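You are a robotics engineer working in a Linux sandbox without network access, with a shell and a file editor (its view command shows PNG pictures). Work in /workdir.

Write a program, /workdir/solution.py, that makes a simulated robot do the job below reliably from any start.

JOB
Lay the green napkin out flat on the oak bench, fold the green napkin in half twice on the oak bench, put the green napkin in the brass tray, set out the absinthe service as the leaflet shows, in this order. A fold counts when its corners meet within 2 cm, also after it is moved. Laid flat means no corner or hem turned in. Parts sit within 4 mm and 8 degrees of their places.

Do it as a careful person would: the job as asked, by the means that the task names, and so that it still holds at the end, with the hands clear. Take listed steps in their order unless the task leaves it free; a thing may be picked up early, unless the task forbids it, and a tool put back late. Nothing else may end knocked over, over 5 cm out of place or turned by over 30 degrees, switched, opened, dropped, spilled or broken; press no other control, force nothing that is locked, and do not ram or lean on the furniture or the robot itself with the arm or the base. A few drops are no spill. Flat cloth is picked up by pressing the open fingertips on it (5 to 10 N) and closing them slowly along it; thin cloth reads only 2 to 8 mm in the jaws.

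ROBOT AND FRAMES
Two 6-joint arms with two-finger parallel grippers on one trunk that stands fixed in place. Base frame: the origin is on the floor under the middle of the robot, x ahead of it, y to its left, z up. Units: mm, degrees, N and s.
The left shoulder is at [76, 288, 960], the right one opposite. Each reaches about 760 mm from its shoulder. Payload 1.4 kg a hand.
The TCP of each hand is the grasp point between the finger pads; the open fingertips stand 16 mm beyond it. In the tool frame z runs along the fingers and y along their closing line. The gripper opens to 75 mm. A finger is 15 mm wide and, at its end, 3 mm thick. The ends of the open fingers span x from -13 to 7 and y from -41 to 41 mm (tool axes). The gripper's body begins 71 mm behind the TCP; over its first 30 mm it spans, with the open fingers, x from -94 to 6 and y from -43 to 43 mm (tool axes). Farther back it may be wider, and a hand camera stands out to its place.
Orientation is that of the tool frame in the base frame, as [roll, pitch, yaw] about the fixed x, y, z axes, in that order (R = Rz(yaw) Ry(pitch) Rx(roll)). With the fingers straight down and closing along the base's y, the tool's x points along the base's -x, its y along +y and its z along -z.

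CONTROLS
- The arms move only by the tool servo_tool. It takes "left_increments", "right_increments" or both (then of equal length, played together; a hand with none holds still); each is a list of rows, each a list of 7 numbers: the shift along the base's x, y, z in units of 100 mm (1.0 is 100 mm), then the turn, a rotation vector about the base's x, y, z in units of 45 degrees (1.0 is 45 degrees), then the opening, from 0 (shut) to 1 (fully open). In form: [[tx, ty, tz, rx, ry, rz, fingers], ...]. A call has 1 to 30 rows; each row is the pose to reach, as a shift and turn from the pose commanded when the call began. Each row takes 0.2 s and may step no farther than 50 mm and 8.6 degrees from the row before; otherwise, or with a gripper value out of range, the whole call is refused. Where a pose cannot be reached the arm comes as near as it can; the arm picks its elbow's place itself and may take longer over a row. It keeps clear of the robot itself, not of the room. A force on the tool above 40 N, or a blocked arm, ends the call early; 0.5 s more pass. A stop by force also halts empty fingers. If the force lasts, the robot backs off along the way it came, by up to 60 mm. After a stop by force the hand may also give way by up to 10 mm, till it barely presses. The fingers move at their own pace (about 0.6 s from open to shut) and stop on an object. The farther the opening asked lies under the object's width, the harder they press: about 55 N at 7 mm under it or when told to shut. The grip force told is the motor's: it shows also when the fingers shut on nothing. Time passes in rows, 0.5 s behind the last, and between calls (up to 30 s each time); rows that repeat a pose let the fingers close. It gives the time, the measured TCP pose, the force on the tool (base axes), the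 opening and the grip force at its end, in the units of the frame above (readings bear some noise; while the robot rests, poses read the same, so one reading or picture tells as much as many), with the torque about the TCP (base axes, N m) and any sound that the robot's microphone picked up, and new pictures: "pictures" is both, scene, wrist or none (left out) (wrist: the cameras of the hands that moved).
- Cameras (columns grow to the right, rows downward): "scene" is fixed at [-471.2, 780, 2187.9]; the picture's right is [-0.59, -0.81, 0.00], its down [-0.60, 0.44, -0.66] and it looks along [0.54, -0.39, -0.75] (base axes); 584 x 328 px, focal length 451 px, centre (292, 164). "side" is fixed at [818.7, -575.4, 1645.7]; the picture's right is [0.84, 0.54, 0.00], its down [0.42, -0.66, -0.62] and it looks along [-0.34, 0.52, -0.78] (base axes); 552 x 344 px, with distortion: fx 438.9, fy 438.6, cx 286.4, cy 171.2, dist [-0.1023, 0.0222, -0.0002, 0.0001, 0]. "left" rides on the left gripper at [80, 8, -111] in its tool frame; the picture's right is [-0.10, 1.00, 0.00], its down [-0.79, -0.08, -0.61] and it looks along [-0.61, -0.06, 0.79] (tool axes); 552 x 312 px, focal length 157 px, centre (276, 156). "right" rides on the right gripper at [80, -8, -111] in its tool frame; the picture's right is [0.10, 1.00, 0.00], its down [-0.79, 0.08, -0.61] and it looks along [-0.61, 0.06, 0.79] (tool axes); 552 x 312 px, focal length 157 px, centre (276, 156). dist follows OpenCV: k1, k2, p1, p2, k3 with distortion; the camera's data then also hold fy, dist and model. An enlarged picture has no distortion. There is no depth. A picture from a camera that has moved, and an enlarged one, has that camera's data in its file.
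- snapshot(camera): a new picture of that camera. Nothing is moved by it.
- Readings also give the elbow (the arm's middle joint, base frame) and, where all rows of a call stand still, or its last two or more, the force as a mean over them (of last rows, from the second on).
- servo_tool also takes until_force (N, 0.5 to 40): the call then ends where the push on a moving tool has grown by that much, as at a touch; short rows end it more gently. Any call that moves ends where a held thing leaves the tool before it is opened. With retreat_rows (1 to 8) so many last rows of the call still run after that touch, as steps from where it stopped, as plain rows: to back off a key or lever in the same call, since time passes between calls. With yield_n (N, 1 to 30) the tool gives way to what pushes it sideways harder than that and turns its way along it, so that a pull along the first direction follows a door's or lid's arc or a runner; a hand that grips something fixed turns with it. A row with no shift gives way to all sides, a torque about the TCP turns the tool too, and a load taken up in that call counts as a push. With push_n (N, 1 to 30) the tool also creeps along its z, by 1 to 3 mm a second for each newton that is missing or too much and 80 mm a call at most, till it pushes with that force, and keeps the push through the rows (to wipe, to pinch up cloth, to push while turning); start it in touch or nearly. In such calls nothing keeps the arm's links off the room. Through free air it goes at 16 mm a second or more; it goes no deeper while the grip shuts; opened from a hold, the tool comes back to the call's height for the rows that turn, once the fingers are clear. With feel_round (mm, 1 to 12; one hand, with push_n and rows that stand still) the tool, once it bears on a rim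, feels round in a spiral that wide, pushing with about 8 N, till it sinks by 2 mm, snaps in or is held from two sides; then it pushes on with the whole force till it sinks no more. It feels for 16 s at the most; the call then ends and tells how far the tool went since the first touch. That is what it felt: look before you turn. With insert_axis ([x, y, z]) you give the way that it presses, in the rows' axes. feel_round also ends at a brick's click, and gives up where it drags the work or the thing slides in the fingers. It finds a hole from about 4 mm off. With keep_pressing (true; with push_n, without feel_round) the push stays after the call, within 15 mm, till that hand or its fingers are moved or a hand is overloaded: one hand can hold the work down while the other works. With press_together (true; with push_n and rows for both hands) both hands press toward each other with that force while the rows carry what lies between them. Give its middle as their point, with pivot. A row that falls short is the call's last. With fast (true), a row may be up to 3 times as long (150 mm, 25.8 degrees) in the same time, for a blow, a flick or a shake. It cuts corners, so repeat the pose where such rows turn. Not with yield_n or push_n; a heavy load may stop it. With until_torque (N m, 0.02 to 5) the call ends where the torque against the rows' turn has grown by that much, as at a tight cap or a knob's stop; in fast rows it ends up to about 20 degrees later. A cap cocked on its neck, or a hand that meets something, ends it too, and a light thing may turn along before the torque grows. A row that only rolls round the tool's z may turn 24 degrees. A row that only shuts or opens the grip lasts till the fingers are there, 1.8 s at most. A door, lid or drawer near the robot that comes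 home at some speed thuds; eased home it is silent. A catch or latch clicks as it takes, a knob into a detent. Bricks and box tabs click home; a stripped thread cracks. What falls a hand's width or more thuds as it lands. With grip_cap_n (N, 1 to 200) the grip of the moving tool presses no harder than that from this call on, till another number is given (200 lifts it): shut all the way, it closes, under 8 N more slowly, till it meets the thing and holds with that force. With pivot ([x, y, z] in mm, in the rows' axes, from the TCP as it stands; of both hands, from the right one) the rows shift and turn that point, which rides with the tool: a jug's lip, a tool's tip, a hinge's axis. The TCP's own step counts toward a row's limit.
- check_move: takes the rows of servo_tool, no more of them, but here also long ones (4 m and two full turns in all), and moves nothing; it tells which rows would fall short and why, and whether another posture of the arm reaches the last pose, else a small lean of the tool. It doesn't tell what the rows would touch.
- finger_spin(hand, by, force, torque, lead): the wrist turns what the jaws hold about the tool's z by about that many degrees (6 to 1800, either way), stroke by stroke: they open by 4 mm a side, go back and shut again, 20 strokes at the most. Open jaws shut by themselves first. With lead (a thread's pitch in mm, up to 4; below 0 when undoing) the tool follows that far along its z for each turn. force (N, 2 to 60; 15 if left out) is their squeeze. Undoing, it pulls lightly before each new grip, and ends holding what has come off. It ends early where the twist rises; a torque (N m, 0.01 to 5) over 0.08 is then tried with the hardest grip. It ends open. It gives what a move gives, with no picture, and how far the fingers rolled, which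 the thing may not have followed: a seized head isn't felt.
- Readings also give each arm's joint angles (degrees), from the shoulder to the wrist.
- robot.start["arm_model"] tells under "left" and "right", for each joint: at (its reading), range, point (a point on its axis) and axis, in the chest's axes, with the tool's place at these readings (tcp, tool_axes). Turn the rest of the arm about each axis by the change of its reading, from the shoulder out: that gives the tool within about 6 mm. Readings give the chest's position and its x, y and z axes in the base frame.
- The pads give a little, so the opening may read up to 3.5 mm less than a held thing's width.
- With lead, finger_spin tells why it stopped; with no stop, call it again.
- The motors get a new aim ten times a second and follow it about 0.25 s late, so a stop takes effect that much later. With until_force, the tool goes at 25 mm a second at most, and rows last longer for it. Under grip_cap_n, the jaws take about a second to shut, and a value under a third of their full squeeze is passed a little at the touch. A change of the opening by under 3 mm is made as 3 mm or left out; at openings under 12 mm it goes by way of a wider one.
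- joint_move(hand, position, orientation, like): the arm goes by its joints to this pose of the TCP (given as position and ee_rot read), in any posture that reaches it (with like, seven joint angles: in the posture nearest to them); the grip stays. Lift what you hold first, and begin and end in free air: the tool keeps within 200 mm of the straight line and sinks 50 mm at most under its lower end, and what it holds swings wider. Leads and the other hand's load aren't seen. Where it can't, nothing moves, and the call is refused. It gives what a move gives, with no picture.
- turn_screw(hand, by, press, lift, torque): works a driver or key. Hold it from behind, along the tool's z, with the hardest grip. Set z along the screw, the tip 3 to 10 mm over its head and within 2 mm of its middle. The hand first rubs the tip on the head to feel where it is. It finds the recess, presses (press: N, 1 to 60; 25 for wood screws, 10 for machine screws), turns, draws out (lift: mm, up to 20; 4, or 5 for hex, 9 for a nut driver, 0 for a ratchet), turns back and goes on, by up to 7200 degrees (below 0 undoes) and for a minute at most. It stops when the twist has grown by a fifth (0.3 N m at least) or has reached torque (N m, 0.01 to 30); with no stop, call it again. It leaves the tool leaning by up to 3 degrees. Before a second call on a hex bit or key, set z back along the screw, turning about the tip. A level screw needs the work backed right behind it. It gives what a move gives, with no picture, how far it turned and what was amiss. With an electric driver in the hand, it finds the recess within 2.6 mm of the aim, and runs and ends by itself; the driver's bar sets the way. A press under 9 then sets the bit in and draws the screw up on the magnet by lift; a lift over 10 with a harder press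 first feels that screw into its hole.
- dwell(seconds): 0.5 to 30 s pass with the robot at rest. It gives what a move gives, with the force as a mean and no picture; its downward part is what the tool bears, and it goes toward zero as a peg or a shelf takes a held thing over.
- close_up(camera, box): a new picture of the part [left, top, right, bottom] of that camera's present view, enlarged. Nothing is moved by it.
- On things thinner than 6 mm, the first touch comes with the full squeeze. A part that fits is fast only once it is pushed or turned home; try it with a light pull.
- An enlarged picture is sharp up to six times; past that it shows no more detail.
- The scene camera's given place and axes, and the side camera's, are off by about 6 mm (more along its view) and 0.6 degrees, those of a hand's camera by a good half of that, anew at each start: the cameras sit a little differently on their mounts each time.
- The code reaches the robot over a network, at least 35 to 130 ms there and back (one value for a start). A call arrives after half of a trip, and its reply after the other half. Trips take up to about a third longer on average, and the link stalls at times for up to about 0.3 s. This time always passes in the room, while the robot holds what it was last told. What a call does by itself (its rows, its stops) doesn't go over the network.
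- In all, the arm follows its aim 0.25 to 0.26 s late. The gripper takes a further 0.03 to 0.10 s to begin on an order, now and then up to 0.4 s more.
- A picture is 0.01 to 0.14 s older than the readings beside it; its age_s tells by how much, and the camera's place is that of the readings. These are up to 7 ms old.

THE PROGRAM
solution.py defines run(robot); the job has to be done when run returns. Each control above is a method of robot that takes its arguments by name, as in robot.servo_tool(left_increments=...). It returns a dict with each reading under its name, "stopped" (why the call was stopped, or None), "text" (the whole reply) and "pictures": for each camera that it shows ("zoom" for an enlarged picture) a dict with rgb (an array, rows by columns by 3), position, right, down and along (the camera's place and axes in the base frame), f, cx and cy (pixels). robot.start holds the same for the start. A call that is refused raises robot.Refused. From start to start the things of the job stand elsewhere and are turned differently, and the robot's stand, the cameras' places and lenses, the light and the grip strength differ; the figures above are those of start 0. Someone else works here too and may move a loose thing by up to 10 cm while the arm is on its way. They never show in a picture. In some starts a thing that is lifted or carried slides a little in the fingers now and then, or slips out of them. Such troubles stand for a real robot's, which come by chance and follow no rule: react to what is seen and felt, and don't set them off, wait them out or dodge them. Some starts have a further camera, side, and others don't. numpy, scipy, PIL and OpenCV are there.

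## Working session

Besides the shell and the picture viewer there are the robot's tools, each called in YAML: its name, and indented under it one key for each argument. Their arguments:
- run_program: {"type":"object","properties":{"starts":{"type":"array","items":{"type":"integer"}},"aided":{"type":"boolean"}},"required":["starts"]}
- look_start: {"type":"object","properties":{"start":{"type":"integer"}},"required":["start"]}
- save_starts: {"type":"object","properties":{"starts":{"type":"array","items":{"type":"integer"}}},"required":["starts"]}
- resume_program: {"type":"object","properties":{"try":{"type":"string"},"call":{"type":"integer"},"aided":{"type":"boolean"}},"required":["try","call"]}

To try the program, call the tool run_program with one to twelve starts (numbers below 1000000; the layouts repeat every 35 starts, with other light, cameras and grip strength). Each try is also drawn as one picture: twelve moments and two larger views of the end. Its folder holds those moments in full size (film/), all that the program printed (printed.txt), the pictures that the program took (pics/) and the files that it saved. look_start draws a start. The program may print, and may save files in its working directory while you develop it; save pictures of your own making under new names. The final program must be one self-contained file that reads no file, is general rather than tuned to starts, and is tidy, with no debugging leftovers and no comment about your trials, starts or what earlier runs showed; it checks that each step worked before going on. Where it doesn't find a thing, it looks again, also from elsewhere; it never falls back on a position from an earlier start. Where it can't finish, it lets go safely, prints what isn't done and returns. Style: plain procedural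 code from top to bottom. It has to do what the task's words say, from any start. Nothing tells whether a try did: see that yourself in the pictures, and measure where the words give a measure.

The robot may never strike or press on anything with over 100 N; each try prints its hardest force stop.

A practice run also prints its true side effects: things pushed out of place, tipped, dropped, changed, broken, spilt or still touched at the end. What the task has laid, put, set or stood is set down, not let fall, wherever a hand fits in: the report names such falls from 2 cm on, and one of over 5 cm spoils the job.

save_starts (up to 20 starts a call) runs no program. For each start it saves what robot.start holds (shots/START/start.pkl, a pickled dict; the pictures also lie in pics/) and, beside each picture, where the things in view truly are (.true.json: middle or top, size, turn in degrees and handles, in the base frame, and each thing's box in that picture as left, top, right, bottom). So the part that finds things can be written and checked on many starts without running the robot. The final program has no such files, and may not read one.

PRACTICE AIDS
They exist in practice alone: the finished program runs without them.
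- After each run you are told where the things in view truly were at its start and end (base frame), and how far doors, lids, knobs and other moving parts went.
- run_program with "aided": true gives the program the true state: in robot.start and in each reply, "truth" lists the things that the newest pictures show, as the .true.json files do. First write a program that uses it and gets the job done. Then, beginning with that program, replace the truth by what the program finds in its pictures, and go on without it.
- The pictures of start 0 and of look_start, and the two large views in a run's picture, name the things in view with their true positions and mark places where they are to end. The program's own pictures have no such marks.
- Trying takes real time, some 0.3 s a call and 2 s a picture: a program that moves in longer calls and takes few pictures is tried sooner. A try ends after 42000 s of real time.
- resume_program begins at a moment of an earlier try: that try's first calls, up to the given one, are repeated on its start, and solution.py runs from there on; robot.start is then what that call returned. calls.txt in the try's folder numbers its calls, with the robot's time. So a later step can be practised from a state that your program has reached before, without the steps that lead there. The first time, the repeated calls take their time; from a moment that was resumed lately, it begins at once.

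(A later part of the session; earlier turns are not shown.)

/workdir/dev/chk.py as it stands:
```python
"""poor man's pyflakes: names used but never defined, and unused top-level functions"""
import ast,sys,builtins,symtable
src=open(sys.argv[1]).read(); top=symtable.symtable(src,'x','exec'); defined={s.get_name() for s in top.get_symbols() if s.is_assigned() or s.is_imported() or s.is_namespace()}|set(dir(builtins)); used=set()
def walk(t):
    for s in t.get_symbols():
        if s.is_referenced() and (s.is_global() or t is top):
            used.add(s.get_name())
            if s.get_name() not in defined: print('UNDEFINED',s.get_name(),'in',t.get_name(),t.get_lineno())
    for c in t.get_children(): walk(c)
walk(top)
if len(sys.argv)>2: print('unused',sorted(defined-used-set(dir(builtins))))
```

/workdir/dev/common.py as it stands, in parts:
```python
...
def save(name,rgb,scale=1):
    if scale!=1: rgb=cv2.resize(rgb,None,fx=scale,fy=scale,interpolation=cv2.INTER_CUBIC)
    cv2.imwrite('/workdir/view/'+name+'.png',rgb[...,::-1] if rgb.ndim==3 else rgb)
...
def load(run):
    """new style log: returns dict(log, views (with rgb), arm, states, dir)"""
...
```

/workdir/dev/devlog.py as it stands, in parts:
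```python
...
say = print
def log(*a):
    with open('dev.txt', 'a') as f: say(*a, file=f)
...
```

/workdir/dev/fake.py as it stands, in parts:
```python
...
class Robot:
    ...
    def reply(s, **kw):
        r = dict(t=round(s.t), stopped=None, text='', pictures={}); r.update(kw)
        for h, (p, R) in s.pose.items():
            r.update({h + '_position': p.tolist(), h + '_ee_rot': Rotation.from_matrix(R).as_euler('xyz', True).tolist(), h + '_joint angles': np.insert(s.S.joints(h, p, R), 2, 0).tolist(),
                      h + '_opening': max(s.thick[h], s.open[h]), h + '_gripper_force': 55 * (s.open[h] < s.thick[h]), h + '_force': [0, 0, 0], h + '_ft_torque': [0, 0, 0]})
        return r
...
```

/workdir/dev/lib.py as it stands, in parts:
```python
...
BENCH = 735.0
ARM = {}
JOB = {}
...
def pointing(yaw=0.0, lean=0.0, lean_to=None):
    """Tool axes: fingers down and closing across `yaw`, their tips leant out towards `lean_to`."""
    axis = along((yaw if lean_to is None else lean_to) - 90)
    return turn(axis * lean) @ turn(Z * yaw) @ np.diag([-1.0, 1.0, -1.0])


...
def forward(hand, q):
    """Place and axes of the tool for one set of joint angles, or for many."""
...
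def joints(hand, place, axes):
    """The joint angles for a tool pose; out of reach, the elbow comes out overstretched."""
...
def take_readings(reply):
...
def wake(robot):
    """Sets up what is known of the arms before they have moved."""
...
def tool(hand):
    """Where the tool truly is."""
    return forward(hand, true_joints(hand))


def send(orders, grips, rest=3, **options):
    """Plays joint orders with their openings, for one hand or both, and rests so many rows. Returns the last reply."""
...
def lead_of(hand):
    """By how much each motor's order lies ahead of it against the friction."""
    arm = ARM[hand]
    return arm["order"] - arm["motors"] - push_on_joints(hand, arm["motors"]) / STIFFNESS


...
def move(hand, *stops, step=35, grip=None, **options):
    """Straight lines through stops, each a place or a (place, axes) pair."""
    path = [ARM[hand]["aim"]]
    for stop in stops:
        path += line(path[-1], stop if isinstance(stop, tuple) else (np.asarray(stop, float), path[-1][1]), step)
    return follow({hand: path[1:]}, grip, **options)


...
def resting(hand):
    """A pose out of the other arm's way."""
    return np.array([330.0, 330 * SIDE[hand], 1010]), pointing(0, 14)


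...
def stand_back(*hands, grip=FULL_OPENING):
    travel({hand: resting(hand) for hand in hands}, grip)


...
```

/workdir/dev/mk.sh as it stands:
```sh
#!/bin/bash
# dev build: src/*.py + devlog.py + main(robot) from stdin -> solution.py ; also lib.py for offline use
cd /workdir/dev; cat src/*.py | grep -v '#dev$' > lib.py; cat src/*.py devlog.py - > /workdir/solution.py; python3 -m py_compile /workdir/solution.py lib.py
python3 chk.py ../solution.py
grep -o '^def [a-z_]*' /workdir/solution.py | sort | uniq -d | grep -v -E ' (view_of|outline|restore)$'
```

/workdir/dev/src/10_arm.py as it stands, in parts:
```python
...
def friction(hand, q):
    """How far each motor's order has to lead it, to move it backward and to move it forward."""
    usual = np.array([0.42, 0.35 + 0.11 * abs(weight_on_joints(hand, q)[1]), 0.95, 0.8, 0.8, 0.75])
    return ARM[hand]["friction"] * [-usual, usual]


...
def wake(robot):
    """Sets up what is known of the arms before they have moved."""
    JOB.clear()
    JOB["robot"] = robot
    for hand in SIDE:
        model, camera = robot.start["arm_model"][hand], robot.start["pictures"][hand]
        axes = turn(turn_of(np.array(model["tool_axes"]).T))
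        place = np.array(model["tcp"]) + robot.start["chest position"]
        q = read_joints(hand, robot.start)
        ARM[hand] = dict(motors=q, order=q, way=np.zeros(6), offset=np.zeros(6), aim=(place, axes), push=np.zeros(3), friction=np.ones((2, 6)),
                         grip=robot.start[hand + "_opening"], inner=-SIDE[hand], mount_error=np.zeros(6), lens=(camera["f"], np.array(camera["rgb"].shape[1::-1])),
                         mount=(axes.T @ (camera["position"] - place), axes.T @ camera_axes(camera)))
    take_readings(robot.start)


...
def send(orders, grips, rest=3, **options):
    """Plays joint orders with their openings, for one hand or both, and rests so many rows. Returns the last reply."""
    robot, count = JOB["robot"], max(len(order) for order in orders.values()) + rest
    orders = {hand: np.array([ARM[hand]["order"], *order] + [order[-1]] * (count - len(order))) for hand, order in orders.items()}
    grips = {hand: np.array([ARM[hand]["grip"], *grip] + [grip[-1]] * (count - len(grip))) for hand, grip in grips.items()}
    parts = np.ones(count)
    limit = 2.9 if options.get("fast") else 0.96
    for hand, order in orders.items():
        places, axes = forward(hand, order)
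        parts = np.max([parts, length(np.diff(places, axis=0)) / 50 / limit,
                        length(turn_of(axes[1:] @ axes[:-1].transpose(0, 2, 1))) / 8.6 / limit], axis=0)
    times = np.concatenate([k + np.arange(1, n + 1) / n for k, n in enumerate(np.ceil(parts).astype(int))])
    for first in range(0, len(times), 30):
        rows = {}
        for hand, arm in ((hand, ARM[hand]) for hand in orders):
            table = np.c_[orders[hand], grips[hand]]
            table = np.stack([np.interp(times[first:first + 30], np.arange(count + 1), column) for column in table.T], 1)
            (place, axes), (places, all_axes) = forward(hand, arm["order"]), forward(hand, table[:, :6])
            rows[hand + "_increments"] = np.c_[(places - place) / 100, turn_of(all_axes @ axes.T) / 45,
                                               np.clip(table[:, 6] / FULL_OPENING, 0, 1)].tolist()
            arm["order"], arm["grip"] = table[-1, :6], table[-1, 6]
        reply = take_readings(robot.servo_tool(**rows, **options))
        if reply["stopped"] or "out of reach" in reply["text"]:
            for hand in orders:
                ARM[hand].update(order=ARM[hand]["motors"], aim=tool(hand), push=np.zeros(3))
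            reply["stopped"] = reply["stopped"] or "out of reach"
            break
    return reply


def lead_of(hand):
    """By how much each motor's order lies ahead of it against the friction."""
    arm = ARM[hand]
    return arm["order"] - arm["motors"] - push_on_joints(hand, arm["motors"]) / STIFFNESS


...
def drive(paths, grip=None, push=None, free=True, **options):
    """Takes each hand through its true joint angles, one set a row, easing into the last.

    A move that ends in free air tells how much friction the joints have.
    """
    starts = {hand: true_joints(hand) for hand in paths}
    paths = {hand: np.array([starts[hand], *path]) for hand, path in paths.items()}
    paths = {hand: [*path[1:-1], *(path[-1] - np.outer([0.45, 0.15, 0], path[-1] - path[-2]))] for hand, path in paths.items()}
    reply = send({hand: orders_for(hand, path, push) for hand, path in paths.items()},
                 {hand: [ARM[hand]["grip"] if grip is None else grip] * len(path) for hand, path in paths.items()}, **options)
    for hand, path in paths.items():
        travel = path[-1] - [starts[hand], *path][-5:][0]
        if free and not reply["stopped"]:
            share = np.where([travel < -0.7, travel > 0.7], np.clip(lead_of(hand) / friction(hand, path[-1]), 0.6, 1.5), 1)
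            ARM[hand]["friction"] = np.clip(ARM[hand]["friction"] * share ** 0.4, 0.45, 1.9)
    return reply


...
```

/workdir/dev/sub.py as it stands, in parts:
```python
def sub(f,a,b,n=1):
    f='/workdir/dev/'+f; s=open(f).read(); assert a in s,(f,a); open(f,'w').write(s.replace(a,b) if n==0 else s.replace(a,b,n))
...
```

```bash
cd /workdir/dev; cat > m_jm.py <<'EOF'
def main(robot):
    wake(robot); h = 'right'
    def tour(tag):
        L = []
        for d in ((40, 40, 40), (-40, -40, -40)):
            q = joints(h, *resting(h)) + np.sign(d[0]) * 5
            o = ARM[h]['order']; send({h: list(np.linspace(o, q, 12)[1:])}, {h: [75] * 11}); L.append(lead_of(h))
        ARM[h]['aim'] = tool(h); say(tag, ((L[0] + L[1]) / 2).round(2))
    def sync():
        p, R = forward(h, ARM[h]['order']); t = JOB['reply']['t']
        r = take_readings(robot.joint_move(hand=h, position=p.tolist(), orientation=Rotation.from_matrix(R).as_euler('xyz', degrees=True).tolist(), like=JOB['reply'][h + '_joint angles'])); log(r['text']); say('dt', round(r['t'] - t, 1), lead_of(h).round(2))
    stand_back('left', 'right'); tour('a'); sync(); tour('sync')
    move(h, (np.array([250., -100, 900]), pointing()), np.array([100., -100, 830])); log(JOB['reply']['text']); move(h, np.array([300., -200, 950])); tour('body'); sync(); tour('sync')
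    move(h, (np.array([700., -300, 900]), pointing())); log(JOB['reply']['text']); move(h, np.array([300., -200, 950])); tour('far'); sync(); tour('sync')
EOF
./mk.sh < m_jm.py
```

```text
(no output)
```

run_program:
  starts: [0]
  aided: true

```text
start 0: the program ran to its end; ended at 59 s after 20 calls; force stops 0; side effects: none; picture: runs/094_start0/film.png
truly, at the start (base frame, mm): green napkin middle [499.0, 104.0, 758.0], its own corners [[436.0, 115.0, 736.0], [488.0, -4.0, 736.0], [492.0, 109.0, 806.0], [510.0, 226.0, 736.0]], 18% lying open; oak bench top [587.0, 220.0, 735.0], turned -90.0 degrees; linen tray top [439.0, 413.0, 739.0], turned -93.0 degrees; walnut serving plank middle [515.0, -259.0, 766.0], turned -91.0 degrees; reservoir glass middle [247.0, -173.0, 789.0], turned 176.0 degrees; small carafe middle [411.0, -188.0, 800.0], turned -63.0 degrees; absinthe miniature middle [394.0, -285.0, 784.0], turned -148.0 degrees; dripper bowl middle [282.0, -248.0, 756.0], turned -173.0 degrees; absinthe sugar cube middle [304.0, -149.0, 752.0], turned -151.0 degrees; carafe stopper middle [294.0, -391.0, 759.0], turned 71.0 degrees; stirrer middle [369.0, -371.0, 803.0], turned -91.0 degrees; absinthe board middle [401.0, -258.0, 753.0], turned -91.0 degrees; brass tray middle [439.0, 413.0, 746.0], turned -93.0 degrees
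truly, at the end (base frame, mm): green napkin middle [499.0, 104.0, 758.0], its own corners [[436.0, 115.0, 736.0], [488.0, -4.0, 736.0], [492.0, 109.0, 806.0], [510.0, 226.0, 736.0]], 18% lying open; oak bench top [587.0, 220.0, 735.0], turned -90.0 degrees; linen tray top [439.0, 413.0, 739.0], turned -93.0 degrees; walnut serving plank middle [515.0, -259.0, 766.0], turned -91.0 degrees; reservoir glass middle [247.0, -173.0, 789.0], turned 176.0 degrees; small carafe middle [411.0, -188.0, 800.0], turned -63.0 degrees; absinthe miniature middle [394.0, -285.0, 784.0], turned -148.0 degrees; dripper bowl middle [282.0, -248.0, 756.0], turned -173.0 degrees; absinthe sugar cube middle [304.0, -149.0, 752.0], turned -151.0 degrees; carafe stopper middle [294.0, -391.0, 759.0], turned 71.0 degrees; stirrer middle [369.0, -371.0, 803.0], turned -91.0 degrees; brass tray middle [439.0, 413.0, 746.0], turned -93.0 degrees; absinthe board middle [401.0, -258.0, 753.0], turned -91.0 degrees
a [ 0.06 -0.02  0.09 -0.3   0.08  0.04]
dt 0.7 [-0.39 -0.95 -0.78 -1.03 -0.91 -0.61]
sync [ 0.1  -0.1  -0.09 -0.25 -0.06  0.  ]
body [-0.03 -0.51 -0.31 -0.29  1.78 -1.74]
dt 0.8 [ 0.02 -0.47 -1.26 -0.67  0.86 -0.8 ]
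sync [ 0.04 -0.18 -0.08 -0.25 -0.04  0.01]
far [-0.35 -1.01 -0.04 -0.24  0.05 -0.51]
dt 0.8 [-0.4  -0.97 -0.84 -1.08 -0.8  -0.51]
sync [-0.06 -0.39  0.16 -0.26  0.05 -0.1 ]
```

```bash
cd /workdir/dev; cat sub.py; cat > e1.py <<'EOF'
from sub import *
sub('10_arm.py', '''            for hand in orders:
                ARM[hand].update(order=ARM[hand]["motors"], aim=tool(hand), push=np.zeros(3))
''', '''            for hand, arm in ((hand, ARM[hand]) for hand in orders):
                lead = 0 if reply["stopped"] else np.clip(9 * arm["way"], *friction(hand, arm["motors"]))
                arm.update(order=arm["motors"] + lead, aim=tool(hand), push=np.zeros(3), unsure=True)
''')
sub('10_arm.py', '''friction=np.ones((2, 6)),
''', '''friction=np.ones((2, 6)), unsure=False,
''')
sub('10_arm.py', '''def lead_of(hand):''', '''def renew_order(hand):
    """After a stop it is only roughly known what the arm was last told; this tells it its pose anew."""
    place, axes = forward(hand, ARM[hand]["order"])
    try:
        take_readings(JOB["robot"].joint_move(hand=hand, position=place.tolist(), like=JOB["reply"][hand + "_joint angles"],
                                              orientation=Rotation.from_matrix(axes).as_euler("xyz", degrees=True).tolist()))
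        ARM[hand]["unsure"] = bool(JOB["reply"]["stopped"])
        log('   renewed', hand, lead_of(hand))  #dev
    except JOB["robot"].Refused as e:  #dev
        log('   renew refused', e)  #dev
    except JOB["robot"].Refused:
        pass


def lead_of(hand):''')
sub('10_arm.py', '''        if free and not reply["stopped"]:
            share''', '''        if free and not reply["stopped"] and ARM[hand]["unsure"]:
            if tool(hand)[0][2] > BENCH + 50:
                renew_order(hand)
        elif free and not reply["stopped"]:
            share''')
EOF
python e1.py; cat src/20_cam.py
```

```text
def sub(f,a,b,n=1):
    f='/workdir/dev/'+f; s=open(f).read(); assert a in s,(f,a); open(f,'w').write(s.replace(a,b) if n==0 else s.replace(a,b,n))
def fun(f,name,new):
    """replace a top-level function"""
    import re
    f='/workdir/dev/'+f; s=open(f).read(); m=re.search(r'^def '+name+r'\(.*?(?=\n\n\n|\n*\Z)',s,re.S|re.M); assert m,name
    open(f,'w').write(s[:m.start()]+new.strip('\n')+s[m.end():] if new else s[:m.start()]+s[m.end():].lstrip('\n'))
# ---------------------------------------------------------------- cameras

def camera_axes(picture):
    return turn(turn_of(np.stack([picture["right"], picture["down"], picture["along"]], 1)))


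def camera_pose(hand, q, mount_error):
    place, axes = forward(hand, q)
    shift, spin = ARM[hand]["mount"]
    return place + (axes @ (shift + mount_error[..., :3])[..., None])[..., 0], axes @ turn(mount_error[..., 3:]) @ spin


def view_of(hand, picture):
    """A picture of a hand's camera, taken at rest, with its true pose."""
    arm, other = ARM[hand], other_hand(hand)
    return update_view(dict(hand=hand, q=true_joints(hand) - arm["offset"], play=np.zeros(6), rgb=picture["rgb"], f=picture["f"],
                            opening=arm["opening"], centre=np.array([picture["cx"], picture["cy"]]) - 0.5, other=balls(other, *tool(other))))


def look(hand, points=None):
    """A picture from a hand, enlarged to just show these points if some are given."""
    robot = JOB["robot"]
    if points is None:
        return view_of(hand, robot.snapshot(camera=hand)["pictures"][hand])
    f, size = ARM[hand]["lens"]
    place, axes = camera_pose(hand, true_joints(hand), ARM[hand]["mount_error"])
    pixels = project(dict(place=place, axes=axes, f=f, centre=size / 2), points)
    half = np.clip(np.ptp(pixels, axis=0) / 2, size / 12, size / 2)
    middle = np.clip((pixels.min(0) + pixels.max(0)) / 2, half, size - half)
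    return view_of(hand, robot.close_up(camera=hand, box=[*(middle - half).tolist(), *(middle + half).tolist()])["pictures"]["zoom"])


def project(view, points):
    local = (np.asarray(points, float) - view["place"]) @ view["axes"]
    return view["centre"] + view["f"] * local[..., :2] / np.maximum(local[..., 2:], 1.0)


def rays(view, pixels):
    flat = (np.asarray(pixels, float) - view["centre"]) / view["f"]
    return unit(np.concatenate([flat, np.ones_like(flat[..., :1])], -1)) @ view["axes"].T


def on_level(view, pixels, z):
    """Where the rays of these pixels meet the level z."""
    ray = rays(view, pixels)
    return view["place"] + ray * (z - view["place"][2]) / np.minimum(ray[..., 2:], -1e-3)


def sample(image, pixels, outside=0):
    """The image's values at pixel places, of any shape."""
    flat = np.clip(pixels, -10, 4000).reshape(-1, 2).astype(np.float32)
    padded = np.concatenate([flat, np.zeros((-len(flat) % 512, 2), np.float32)]).reshape(-1, 512, 2)
    values = cv2.remap(image, padded, None, cv2.INTER_LINEAR, borderValue=(outside,) * 4)
    return values.reshape(-1, *image.shape[2:])[:len(flat)].reshape(*pixels.shape[:-1], *image.shape[2:])


def hidden(view):
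    """The mask of the pixels that the camera's own gripper or the other arm covers."""
    place, axes = view["tool"]
    mask = np.zeros(view["rgb"].shape[:2], np.uint8)
    half = view["opening"] / 2
    solids = [[(x, y, z) for x in (-96, 8) for y in (-50, 50) for z in (-60, -112)],
              [(x, y, z) for x in (-80, -8) for y in (-36, 36) for z in (-100, -160)]]
    for side in (-1, 1):
        solids.append([(x, side * (half + y), z) for xs, ys, z in (((-16, 10), (-3, 6), 19), ((-90, 8), (-3, 30), -55), ((-90, 8), (-3, 30), -72))
                       for x in xs for y in ys])
    for solid in solids:
        pixels = np.clip(project(view, place + np.array(solid, float) @ axes.T), -3000, 3000)
        cv2.fillConvexPoly(mask, cv2.convexHull(pixels.round().astype(np.int32)), 1)
    for ball in view.get("other", []):
        ray = ball[:3] - view["place"]
        if ray @ view["axes"][:, 2] > ball[3]:
            rim = ball[:3] + 1.1 * ball[3] * unit(np.cross(ray, along(np.arange(0, 360, 30)) @ view["axes"].T))
            cv2.fillConvexPoly(mask, np.clip(project(view, rim), -3000, 3000).round().astype(np.int32), 1)
    return mask > 0


# ---------------------------------------------------------------- calibration

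CALIBRATION_POSES = [(12, 24, 78, 78, 60, 31), (10, 2, 105, 62, 58, 25), (-7, -7, 97, 81, 58, -30), (10, 24, 87, 45, 60, -95),
                     (-9, -7, 83, 80, 60, -110), (28, -34, 108, 63, 89, -99), (42, -13, 132, 52, 118, -98), (30, 24, 82, 76, 115, -60),
                     (38, 3, 101, 60, 120, 29), (28, 40, 62, 70, 115, 45), (-15, 35, 70, 80, 60, 108), (9, -9, 125, 40, 70, 72)]


def level_grid(low, high, cell, z):
    """Points of a level, indexed [x, y]."""
    x, y = np.meshgrid(np.arange(low[0], high[0], cell), np.arange(low[1], high[1], cell), indexing="ij")
    return np.stack([x, y, np.full_like(x, z)], -1)


def seen(view, points):
    """Which of these points lie in the picture, and not behind the hand."""
    if "clear" not in view:
        view["clear"] = (~hidden(view)).astype(np.uint8) * 255
    return (sample(view["clear"], project(view, points)) > 250) & ((points - view["place"]) @ view["axes"][:, 2] > 10)


def blur(image, sigma, weight=None):
    if weight is None:
        return cv2.GaussianBlur(image.astype(np.float32), (0, 0), sigma)
    total = np.maximum(blur(weight, sigma), 1e-4)
    if image.ndim == 3:
        weight, total = weight[..., None], total[..., None]
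    return blur(image * weight, sigma) / total


def grain(view, grid):
    """The bench as seen from straight above with only its fine pattern left, and where that holds."""
    colour = sample(view["rgb"].astype(np.float32), project(view, grid))
    valid = seen(view, grid) & (length(grid - view["place"]) < 2.6 * (view["place"][2] - BENCH))
    light = np.log(colour.sum(2) + 30)
    fine = blur(light, 0.9, valid) - blur(light, 6, valid)
    return fine / np.sqrt(blur(fine ** 2, 8, valid) + 0.006 ** 2) * valid, ndimage.binary_erosion(valid, iterations=5)


def match_features(views, grid):
    """Points that two views share, found from far off: the views' numbers and the points in each."""
    sift, found, pairs = cv2.SIFT_create(nfeatures=1500, contrastThreshold=0.03, edgeThreshold=20), [], []
    for view in views:
        fine, valid = grain(view, grid)
        image = np.clip(128 + 45 * fine, 0, 255).astype(np.uint8)
        points = list({point.pt: point for point in sift.detect(image, valid.astype(np.uint8)) if point.size > 3}.values())
        for point in points:
            point.angle = 0
        points, marks = sift.compute(image, points)
        found.append((sample(grid.astype(np.float32), np.array([point.pt for point in points])), np.sqrt(marks / marks.sum(1, keepdims=True)))
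                     if len(points) > 1 else None)
    for i, j in zip(*np.triu_indices(len(views), 1)):
        if found[i] is None or found[j] is None:
            continue
        likeness = found[i][1] @ found[j][1].T * (cdist(found[i][0], found[j][0]) < 110)
        best = likeness.argmax(1)
        second, top = np.partition(likeness, -2, axis=1)[:, -2:].T
        good = (1 - top < 0.7 * (1 - second)) & (top > 0.85) & (likeness.argmax(0)[best] == np.arange(len(best)))
        one, other = found[i][0][good], found[j][0][best[good]]
        if len(one) >= 10:
            _, agree = cv2.estimateAffine2D(one[:, :2].copy(), other[:, :2].copy(), ransacReprojThreshold=5)
            if agree is not None and agree.sum() >= 8:
                pairs += [(i, j, *a, *b) for a, b in zip(one[agree[:, 0] > 0], other[agree[:, 0] > 0])]
    return np.array(pairs).reshape(-1, 8)


def pose_equations(views, points, sightings, noise, relief):
    """The normal equations for small shifts and turns of the views, and how the points follow their solution.

    A sighting is a point's number, a view's number, the place at which it was seen and a 2 x 2 weight.
    Most points lie within `relief` of the bench.
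    """
    point, shot, seen_at, weights = sightings
    place = np.array([view["place"] for view in views])[shot]

    def misses(change):
        ray, start = (seen_at - place) @ turn(change[3:]).T, place + change[:3]
        return np.einsum("nij,nj->ni", weights, (start + ray / ray[:, 2:] * (points[point, 2:] - start[:, 2:]) - points[point])[:, :2])

    miss, share = misses(np.zeros(6)), min(0.6, 60 / len(point) ** 0.5)
    trust = share * noise / (noise ** 2 + (miss ** 2).sum(1))[:, None, None]
    by_view = np.stack([(misses(change) - miss) / 0.01 for change in 0.01 * np.eye(6)] + [miss], 2) * trust
    slant = (seen_at - place)[:, :2] / (seen_at - place)[:, 2:]
    by_point = weights @ np.concatenate([np.tile(-np.eye(2), (len(point), 1, 1)), slant[:, :, None]], 2) * trust
    own, mixed = np.tile(1e-6 * np.eye(3), (len(points), 1, 1)), by_point.transpose(0, 2, 1) @ by_view
    np.add.at(own, point, by_point.transpose(0, 2, 1) @ by_point)
    shared, normal = np.zeros((len(points), 3, 6 * len(views) + 1)), np.zeros((6 * len(views) + 1,) * 2)
    for k in range(len(views)):
        columns, mine = np.r_[6 * k:6 * k + 6, -1], shot == k
        normal[np.ix_(columns, columns)] += np.einsum("nij,nik->jk", by_view[mine], by_view[mine])
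        shared[np.ix_(point[mine], range(3), columns)] += mixed[mine]
    height = points[:, 2] - BENCH
    pull = (share * relief / (relief ** 2 + height ** 2)) ** 2
    own[:, 2, 2] += pull
    shared[:, 2, -1] += pull * height
    following = np.linalg.inv(own) @ shared
    return (normal - shared.reshape(-1, len(normal)).T @ following.reshape(-1, len(normal)))[:-1], following, length(miss)


def fit_arms(views, points, sight, noise, relief):
    """One step of fitting joint offsets, camera mounts and the points to the sightings. Returns their misses."""
    normal, following, misses = pose_equations(views, points, sight, noise, relief)
    effect = np.zeros((6 * len(views), 24 + 6 * len(views)))
    for k, view in enumerate(views):
        arm, first = ARM[view["hand"]], 12 * list(SIDE).index(view["hand"])
        places, axes = camera_pose(view["hand"], view["q"] + view["play"] + arm["offset"] + 0.01 * np.eye(12, 6),
                                   arm["mount_error"] + 0.01 * np.eye(12, 6, -6))
        slope = np.c_[places - view["place"], turn_of(axes @ view["axes"].T)].T / 0.01
        effect[6 * k:6 * k + 6, np.r_[first:first + 12, 24 + 6 * k:30 + 6 * k]] = np.c_[slope, slope[:, :6]]
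    x = np.concatenate([np.r_[ARM[hand]["offset"], ARM[hand]["mount_error"]] for hand in SIDE] + [view["play"] for view in views])
    spread = np.r_[np.tile([1.0] * 3 + [2.0] * 3 + [3.0] * 3 + [0.25] * 3, 2), [0.05] * 6 * len(views)]
    step = -np.linalg.solve(effect.T @ normal[:, :-1] @ effect + np.diag(spread ** -2), effect.T @ normal[:, -1] + x / spread ** 2)
    points -= np.clip(following @ np.r_[effect @ step, 1], -4 * noise, 4 * noise)
    parts = (x + step).reshape(-1, 6)
    for k, hand in enumerate(SIDE):
        ARM[hand]["offset"], ARM[hand]["mount_error"] = parts[2 * k:2 * k + 2]
    for view, view["play"] in zip(views, parts[4:]):
        update_view(view)
    return misses


def match_patches(views, points, cell, size=17):
    """Sightings of the level patches round these points: where each view shows the pattern that they have in common."""
    square = level_grid([-cell * (size - 1) / 2] * 2, [cell * size / 2] * 2, cell, 0)
    patches, valid = np.zeros((len(views), len(points), size, size), np.float32), np.zeros((len(views), len(points)), bool)
    for k, view in enumerate(views):
        near = length(points - view["place"]) < 2.3 * (view["place"][2] - BENCH)
        valid[k] = near & seen(view, points[:, None, None] + 1.3 * square[::size // 2, ::size // 2]).all((1, 2))
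        light, coarse = np.log(view["rgb"].sum(2) + 30.0), cell * view["f"] / (view["place"][2] - BENCH)
        fine = blur(light, 0.5 * coarse) - blur(light, 3.5 * coarse, view["clear"] / 255)
        if valid[k].any():
            patches[k, valid[k]] = sample(fine, project(view, points[valid[k], None, None] + square))
    patches -= patches.mean((2, 3), keepdims=True)
    patches /= patches.std((2, 3), keepdims=True) + 0.002
    common = patches.sum(0) / np.maximum(valid.sum(0), 1)[:, None, None]
    shot, point = np.nonzero(valid & (valid.sum(0) > 3))
    own, others = patches[shot, point], common[point] + (common[point] - patches[shot, point]) / (valid.sum(0)[point, None, None] - 1)
    own_slope, slope = (np.stack(np.gradient(part, cell, axis=(1, 2)), 1).reshape(len(point), 2, -1) for part in (own, others))
    strength, axes = np.linalg.eigh((lambda m: m + m.transpose(0, 2, 1))(own_slope @ slope.transpose(0, 2, 1)) / 2 / size ** 2)
    strength, change = np.maximum(strength, 1e-6), (common[point] - own).reshape(len(point), -1)
    shift = np.einsum("nij,nj->ni", axes, np.einsum("nji,njk,nk->ni", axes, slope, change) / size ** 2 / (strength + 0.002 / cell ** 2))
    left_over = (change - np.einsum("ni,nik->nk", shift, slope)).var(1)
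    good = (left_over < 0.45) & (length(shift) < 2.5 * cell)
    weights = np.sqrt(strength / (strength + (0.1 * left_over[:, None] + 0.01) / cell ** 2))[:, :, None] * axes.transpose(0, 2, 1)
    return point[good], shot[good], (points[point] + np.c_[shift, 0 * point])[good], weights[good]


def fit_calibration(views):
    """Returns the share of the sightings of the bench that agree within a millimetre."""
    grid = level_grid((130, -520), (950, 760), 2.0, BENCH)
    for noises in ([30, 20, 12, 8, 5, 3, 3], [5, 3, 2]):
        pairs = match_features(views, grid)
        pairs = pairs[::1 + len(pairs) // 3000]
        if len(pairs) < 40:
            return 0
        points, shots = (pairs[:, 2:5] + pairs[:, 5:]) / 2, pairs[:, :2].T.ravel().astype(int)
        pixels = np.array([project(views[k], point) for k, point in zip(shots, np.r_[pairs[:, 2:5], pairs[:, 5:]])])
        for noise in noises:
            seen_at = np.zeros((len(shots), 3))
            for k, view in enumerate(views):
                seen_at[shots == k] = on_level(view, pixels[shots == k], BENCH)
            fit_arms(views, points, (np.tile(np.arange(len(pairs)), 2), shots, seen_at, np.tile(np.eye(2), (len(shots), 1, 1))), noise, 20)
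    points = grid[::15, ::15].reshape(-1, 3).copy()
    for cell in (4, 4, 3, 3, 2, 2, 2, 1.5, 1.5, 1.5):
        misses = fit_arms(views, points, match_patches(views, points, cell), cell / 3, cell / 2)
    return (misses < 1).mean()


def update_view(view):
    """Gives a view the pose that the present calibration tells."""
    arm = ARM[view["hand"]]
    q = view["q"] + view["play"] + arm["offset"]
    view["tool"], (view["place"], view["axes"]) = forward(view["hand"], q), camera_pose(view["hand"], q, arm["mount_error"])
    return view


def calibrate():
    """Looks round with both hands and finds how their true poses differ from the readings."""
    views = []
    for right, left in zip(CALIBRATION_POSES, np.roll(CALIBRATION_POSES, -6, axis=0)):
        swing({"right": forward("right", right), "left": forward("left", left)}, grip=FULL_OPENING)
        views += [look(hand) for hand in SIDE]
    fit = fit_calibration(views)
    for hand in SIDE:
        ARM[hand]["aim"] = tool(hand)
    return views, fit

Traceback (most recent call last):
  File "/workdir/dev/e1.py", line 2, in <module>
    sub('10_arm.py', '''            for hand in orders:
    ~~~^^^^^^^^^^^^^^^^^^^^^^^^^^^^^^^^^^^^^^^^^^^^^^^^
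  File "/workdir/dev/sub.py", line 2, in sub
    f='/workdir/dev/'+f; s=open(f).read(); assert a in s,(f,a); open(f,'w').write(s.replace(a,b) if n==0 else s.replace(a,b,n))
                           ~~~~^^^
FileNotFoundError: [Errno 2] No such file or directory: '/workdir/dev/10_arm.py'
```

```bash
cd /workdir/dev; sed -i "s|f='/workdir/dev/'+f;|f='/workdir/dev/'+('src/' if f[0].isdigit() else '')+f;|" sub.py; python e1.py; ls ../runs/093_start345 | head -30; grep -n "seen\|plan\|!!" ../runs/093_start345/dev.txt | tail -20; cat kk.py
```

```text
calls.txt
dev.txt
film
film.png
k000.jpg
k001.jpg
k002.jpg
k003.jpg
k004.jpg
k005.jpg
k006.jpg
k007.jpg
k008.jpg
k009.jpg
k010.jpg
k011.jpg
k012.jpg
k013.jpg
k014.jpg
k015.jpg
k016.jpg
k017.jpg
k018.jpg
k019.jpg
k020.jpg
k021.jpg
k022.jpg
k023.jpg
k024.jpg
k025.jpg
58:== plan bowl 13 right lean 0 body->-180 cam->-180 q=[-35.   9. 150.  21.  90. -35.] right lean 0 body->-180 cam->177 q=[ 6. 41. 66. 73. 90.  9.] 906
59:   seen [-0.4 -0.2  0. ] 0.08
61:examine plank [-15.4 -15.2   0.4] t0/0 0.51
63:== plan bowl 13 right lean 0 body->-180 cam->180 q=[-35.   9. 150.  21.  90. -35.] right lean 0 body->-180 cam->177 q=[ 6. 40. 67. 73. 90.  9.] 905
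64:   seen [  0.4 -10.7   0. ] 0.08
66:examine plank [-15.1 -15.1   1.2] t0/0 0.50
68:== plan bowl 13 right lean 0 body->-180 cam->-180 q=[-35.   9. 150.  21.  90. -36.] right lean 0 body->-180 cam->177 q=[ 6. 40. 67. 73. 90.  9.] 906
69:   seen [ -1.  -13.2   0. ] 0.07
71:examine plank [-15.2 -15.2   1. ] t0/0 0.51
73:== plan bowl 13 right lean 0 body->-180 cam->-180 q=[-35.   9. 150.  21.  90. -36.] right lean 0 body->-180 cam->177 q=[ 6. 40. 67. 73. 90.  9.] 906
74:   seen [-0.4 -1.2  0. ] 0.1
76:examine plank [-15.4 -15.1   1. ] t0/0 0.50
78:== plan bowl 13 right lean 0 body->-180 cam->-180 q=[-35.   9. 150.  21.  90. -36.] right lean 0 body->-180 cam->177 q=[ 6. 40. 67. 73. 90.  9.] 906
79:   seen [-0.4 -9.9  0. ] 0.08
81:examine plank [-15.2 -15.2   0.8] t0/0 0.51
83:== plan bowl 13 right lean 0 body->-180 cam->-180 q=[-35.   9. 150.  21.  90. -36.] right lean 0 body->-180 cam->177 q=[ 6. 40. 67. 73. 90.  9.] 906
84:   seen [-1.2 -7.9  0. ] 0.09
86:examine plank [-15.2 -15.3   1.2] t0/0 0.51
88:== plan bowl 13 right lean 0 body->-180 cam->-180 q=[-35.   9. 150.  21.  90. -36.] right lean 0 body->-180 cam->177 q=[ 6. 40. 67. 73. 90.  9.] 906
89:   seen [ 0.2 -0.4  0. ] 0.09
import sys
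from common import *
cols=int(sys.argv[1]); w=int(sys.argv[2]); fs=[]
for a in sys.argv[3:]:
    run,_,sl=a.partition('@'); d=glob.glob(f'/workdir/runs/{run}*')[0]
    for s in sl.split(','):
        if s[0] in 'sv': fs+=[f'{d}/{s[0]}{int(s[1:]):04d}.png']
        elif ':' in s: fs+=eval("sorted(glob.glob(d+'/k*.jpg'))["+s+"]")
        else: fs+=[f'{d}/k{int(s):03d}.jpg']
ims=[cv2.imread(f)[...,::-1] for f in fs]
h=int(w*.57)
def fit(i):
    k=min(w/i.shape[1],h/i.shape[0]); j=cv2.resize(i,None,fx=k,fy=k,interpolation=cv2.INTER_AREA)[:h,:w]; o=np.zeros((h,w,3),np.uint8); o[:j.shape[0],:j.shape[1]]=j; return o
os.system('rm -f /workdir/view/z.png')
save('z',tile([fit(i) for i in ims],cols))
```

View /workdir/runs/093_start345/film.png

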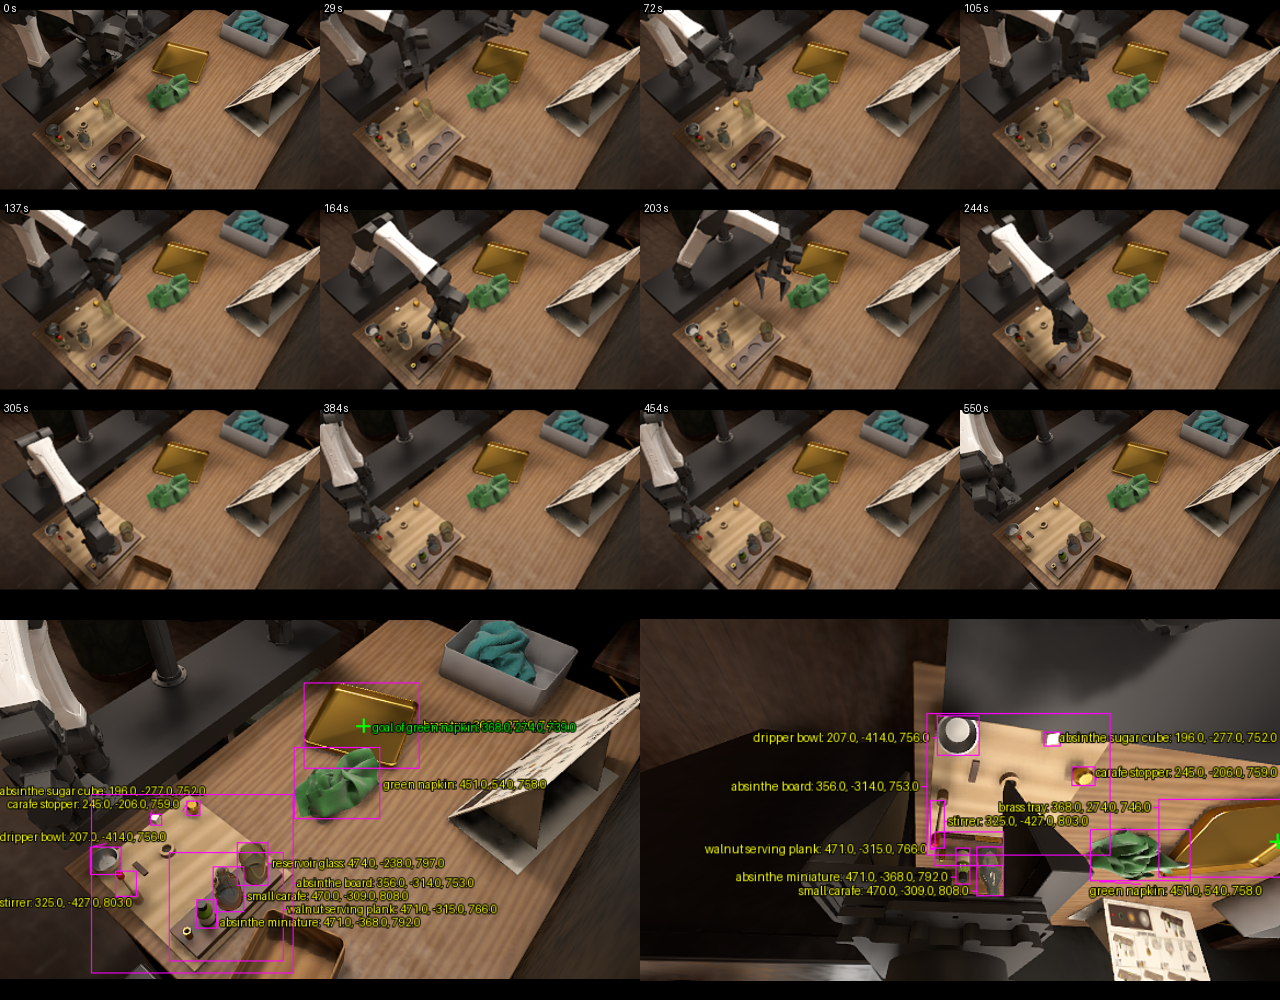

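```bash
cd /workdir/dev; cat > t49.py <<'EOF'
from common import *
import json
out=[]
for cam in ('scene','side'):
    j=json.load(open(f'/workdir/start0/pics/000_{cam}.json')); im=cv2.imread(f'/workdir/start0/pics/000_{cam}.png')[...,::-1]
    im=cv2.resize((255*(im/255.)**.5).astype(np.uint8),None,fx=2.4,fy=2.4,interpolation=cv2.INTER_CUBIC)
    R=np.array([j['right'],j['down'],j['along']]); 
    def px(p):
        l=R@(np.array(p,float)-j['position']); u=l[:2]/l[2]
        if 'dist' in j: r=u@u; u=u*(1+j['dist'][0]*r+j['dist'][1]*r*r)
        return tuple(((u*j['f']+[j['cx'],j['cy']])*2.4).round().astype(int))
    for z,c in ((823,(255,0,0)),(893,(0,255,255))):
        for y in np.arange(-450,451,25): cv2.circle(im,px((135,y,z)),1,c,-1)
    out.append(im[:760,:1300])
save('z',np.vstack(out))
EOF
python t49.py
```

```text
(no output)
```

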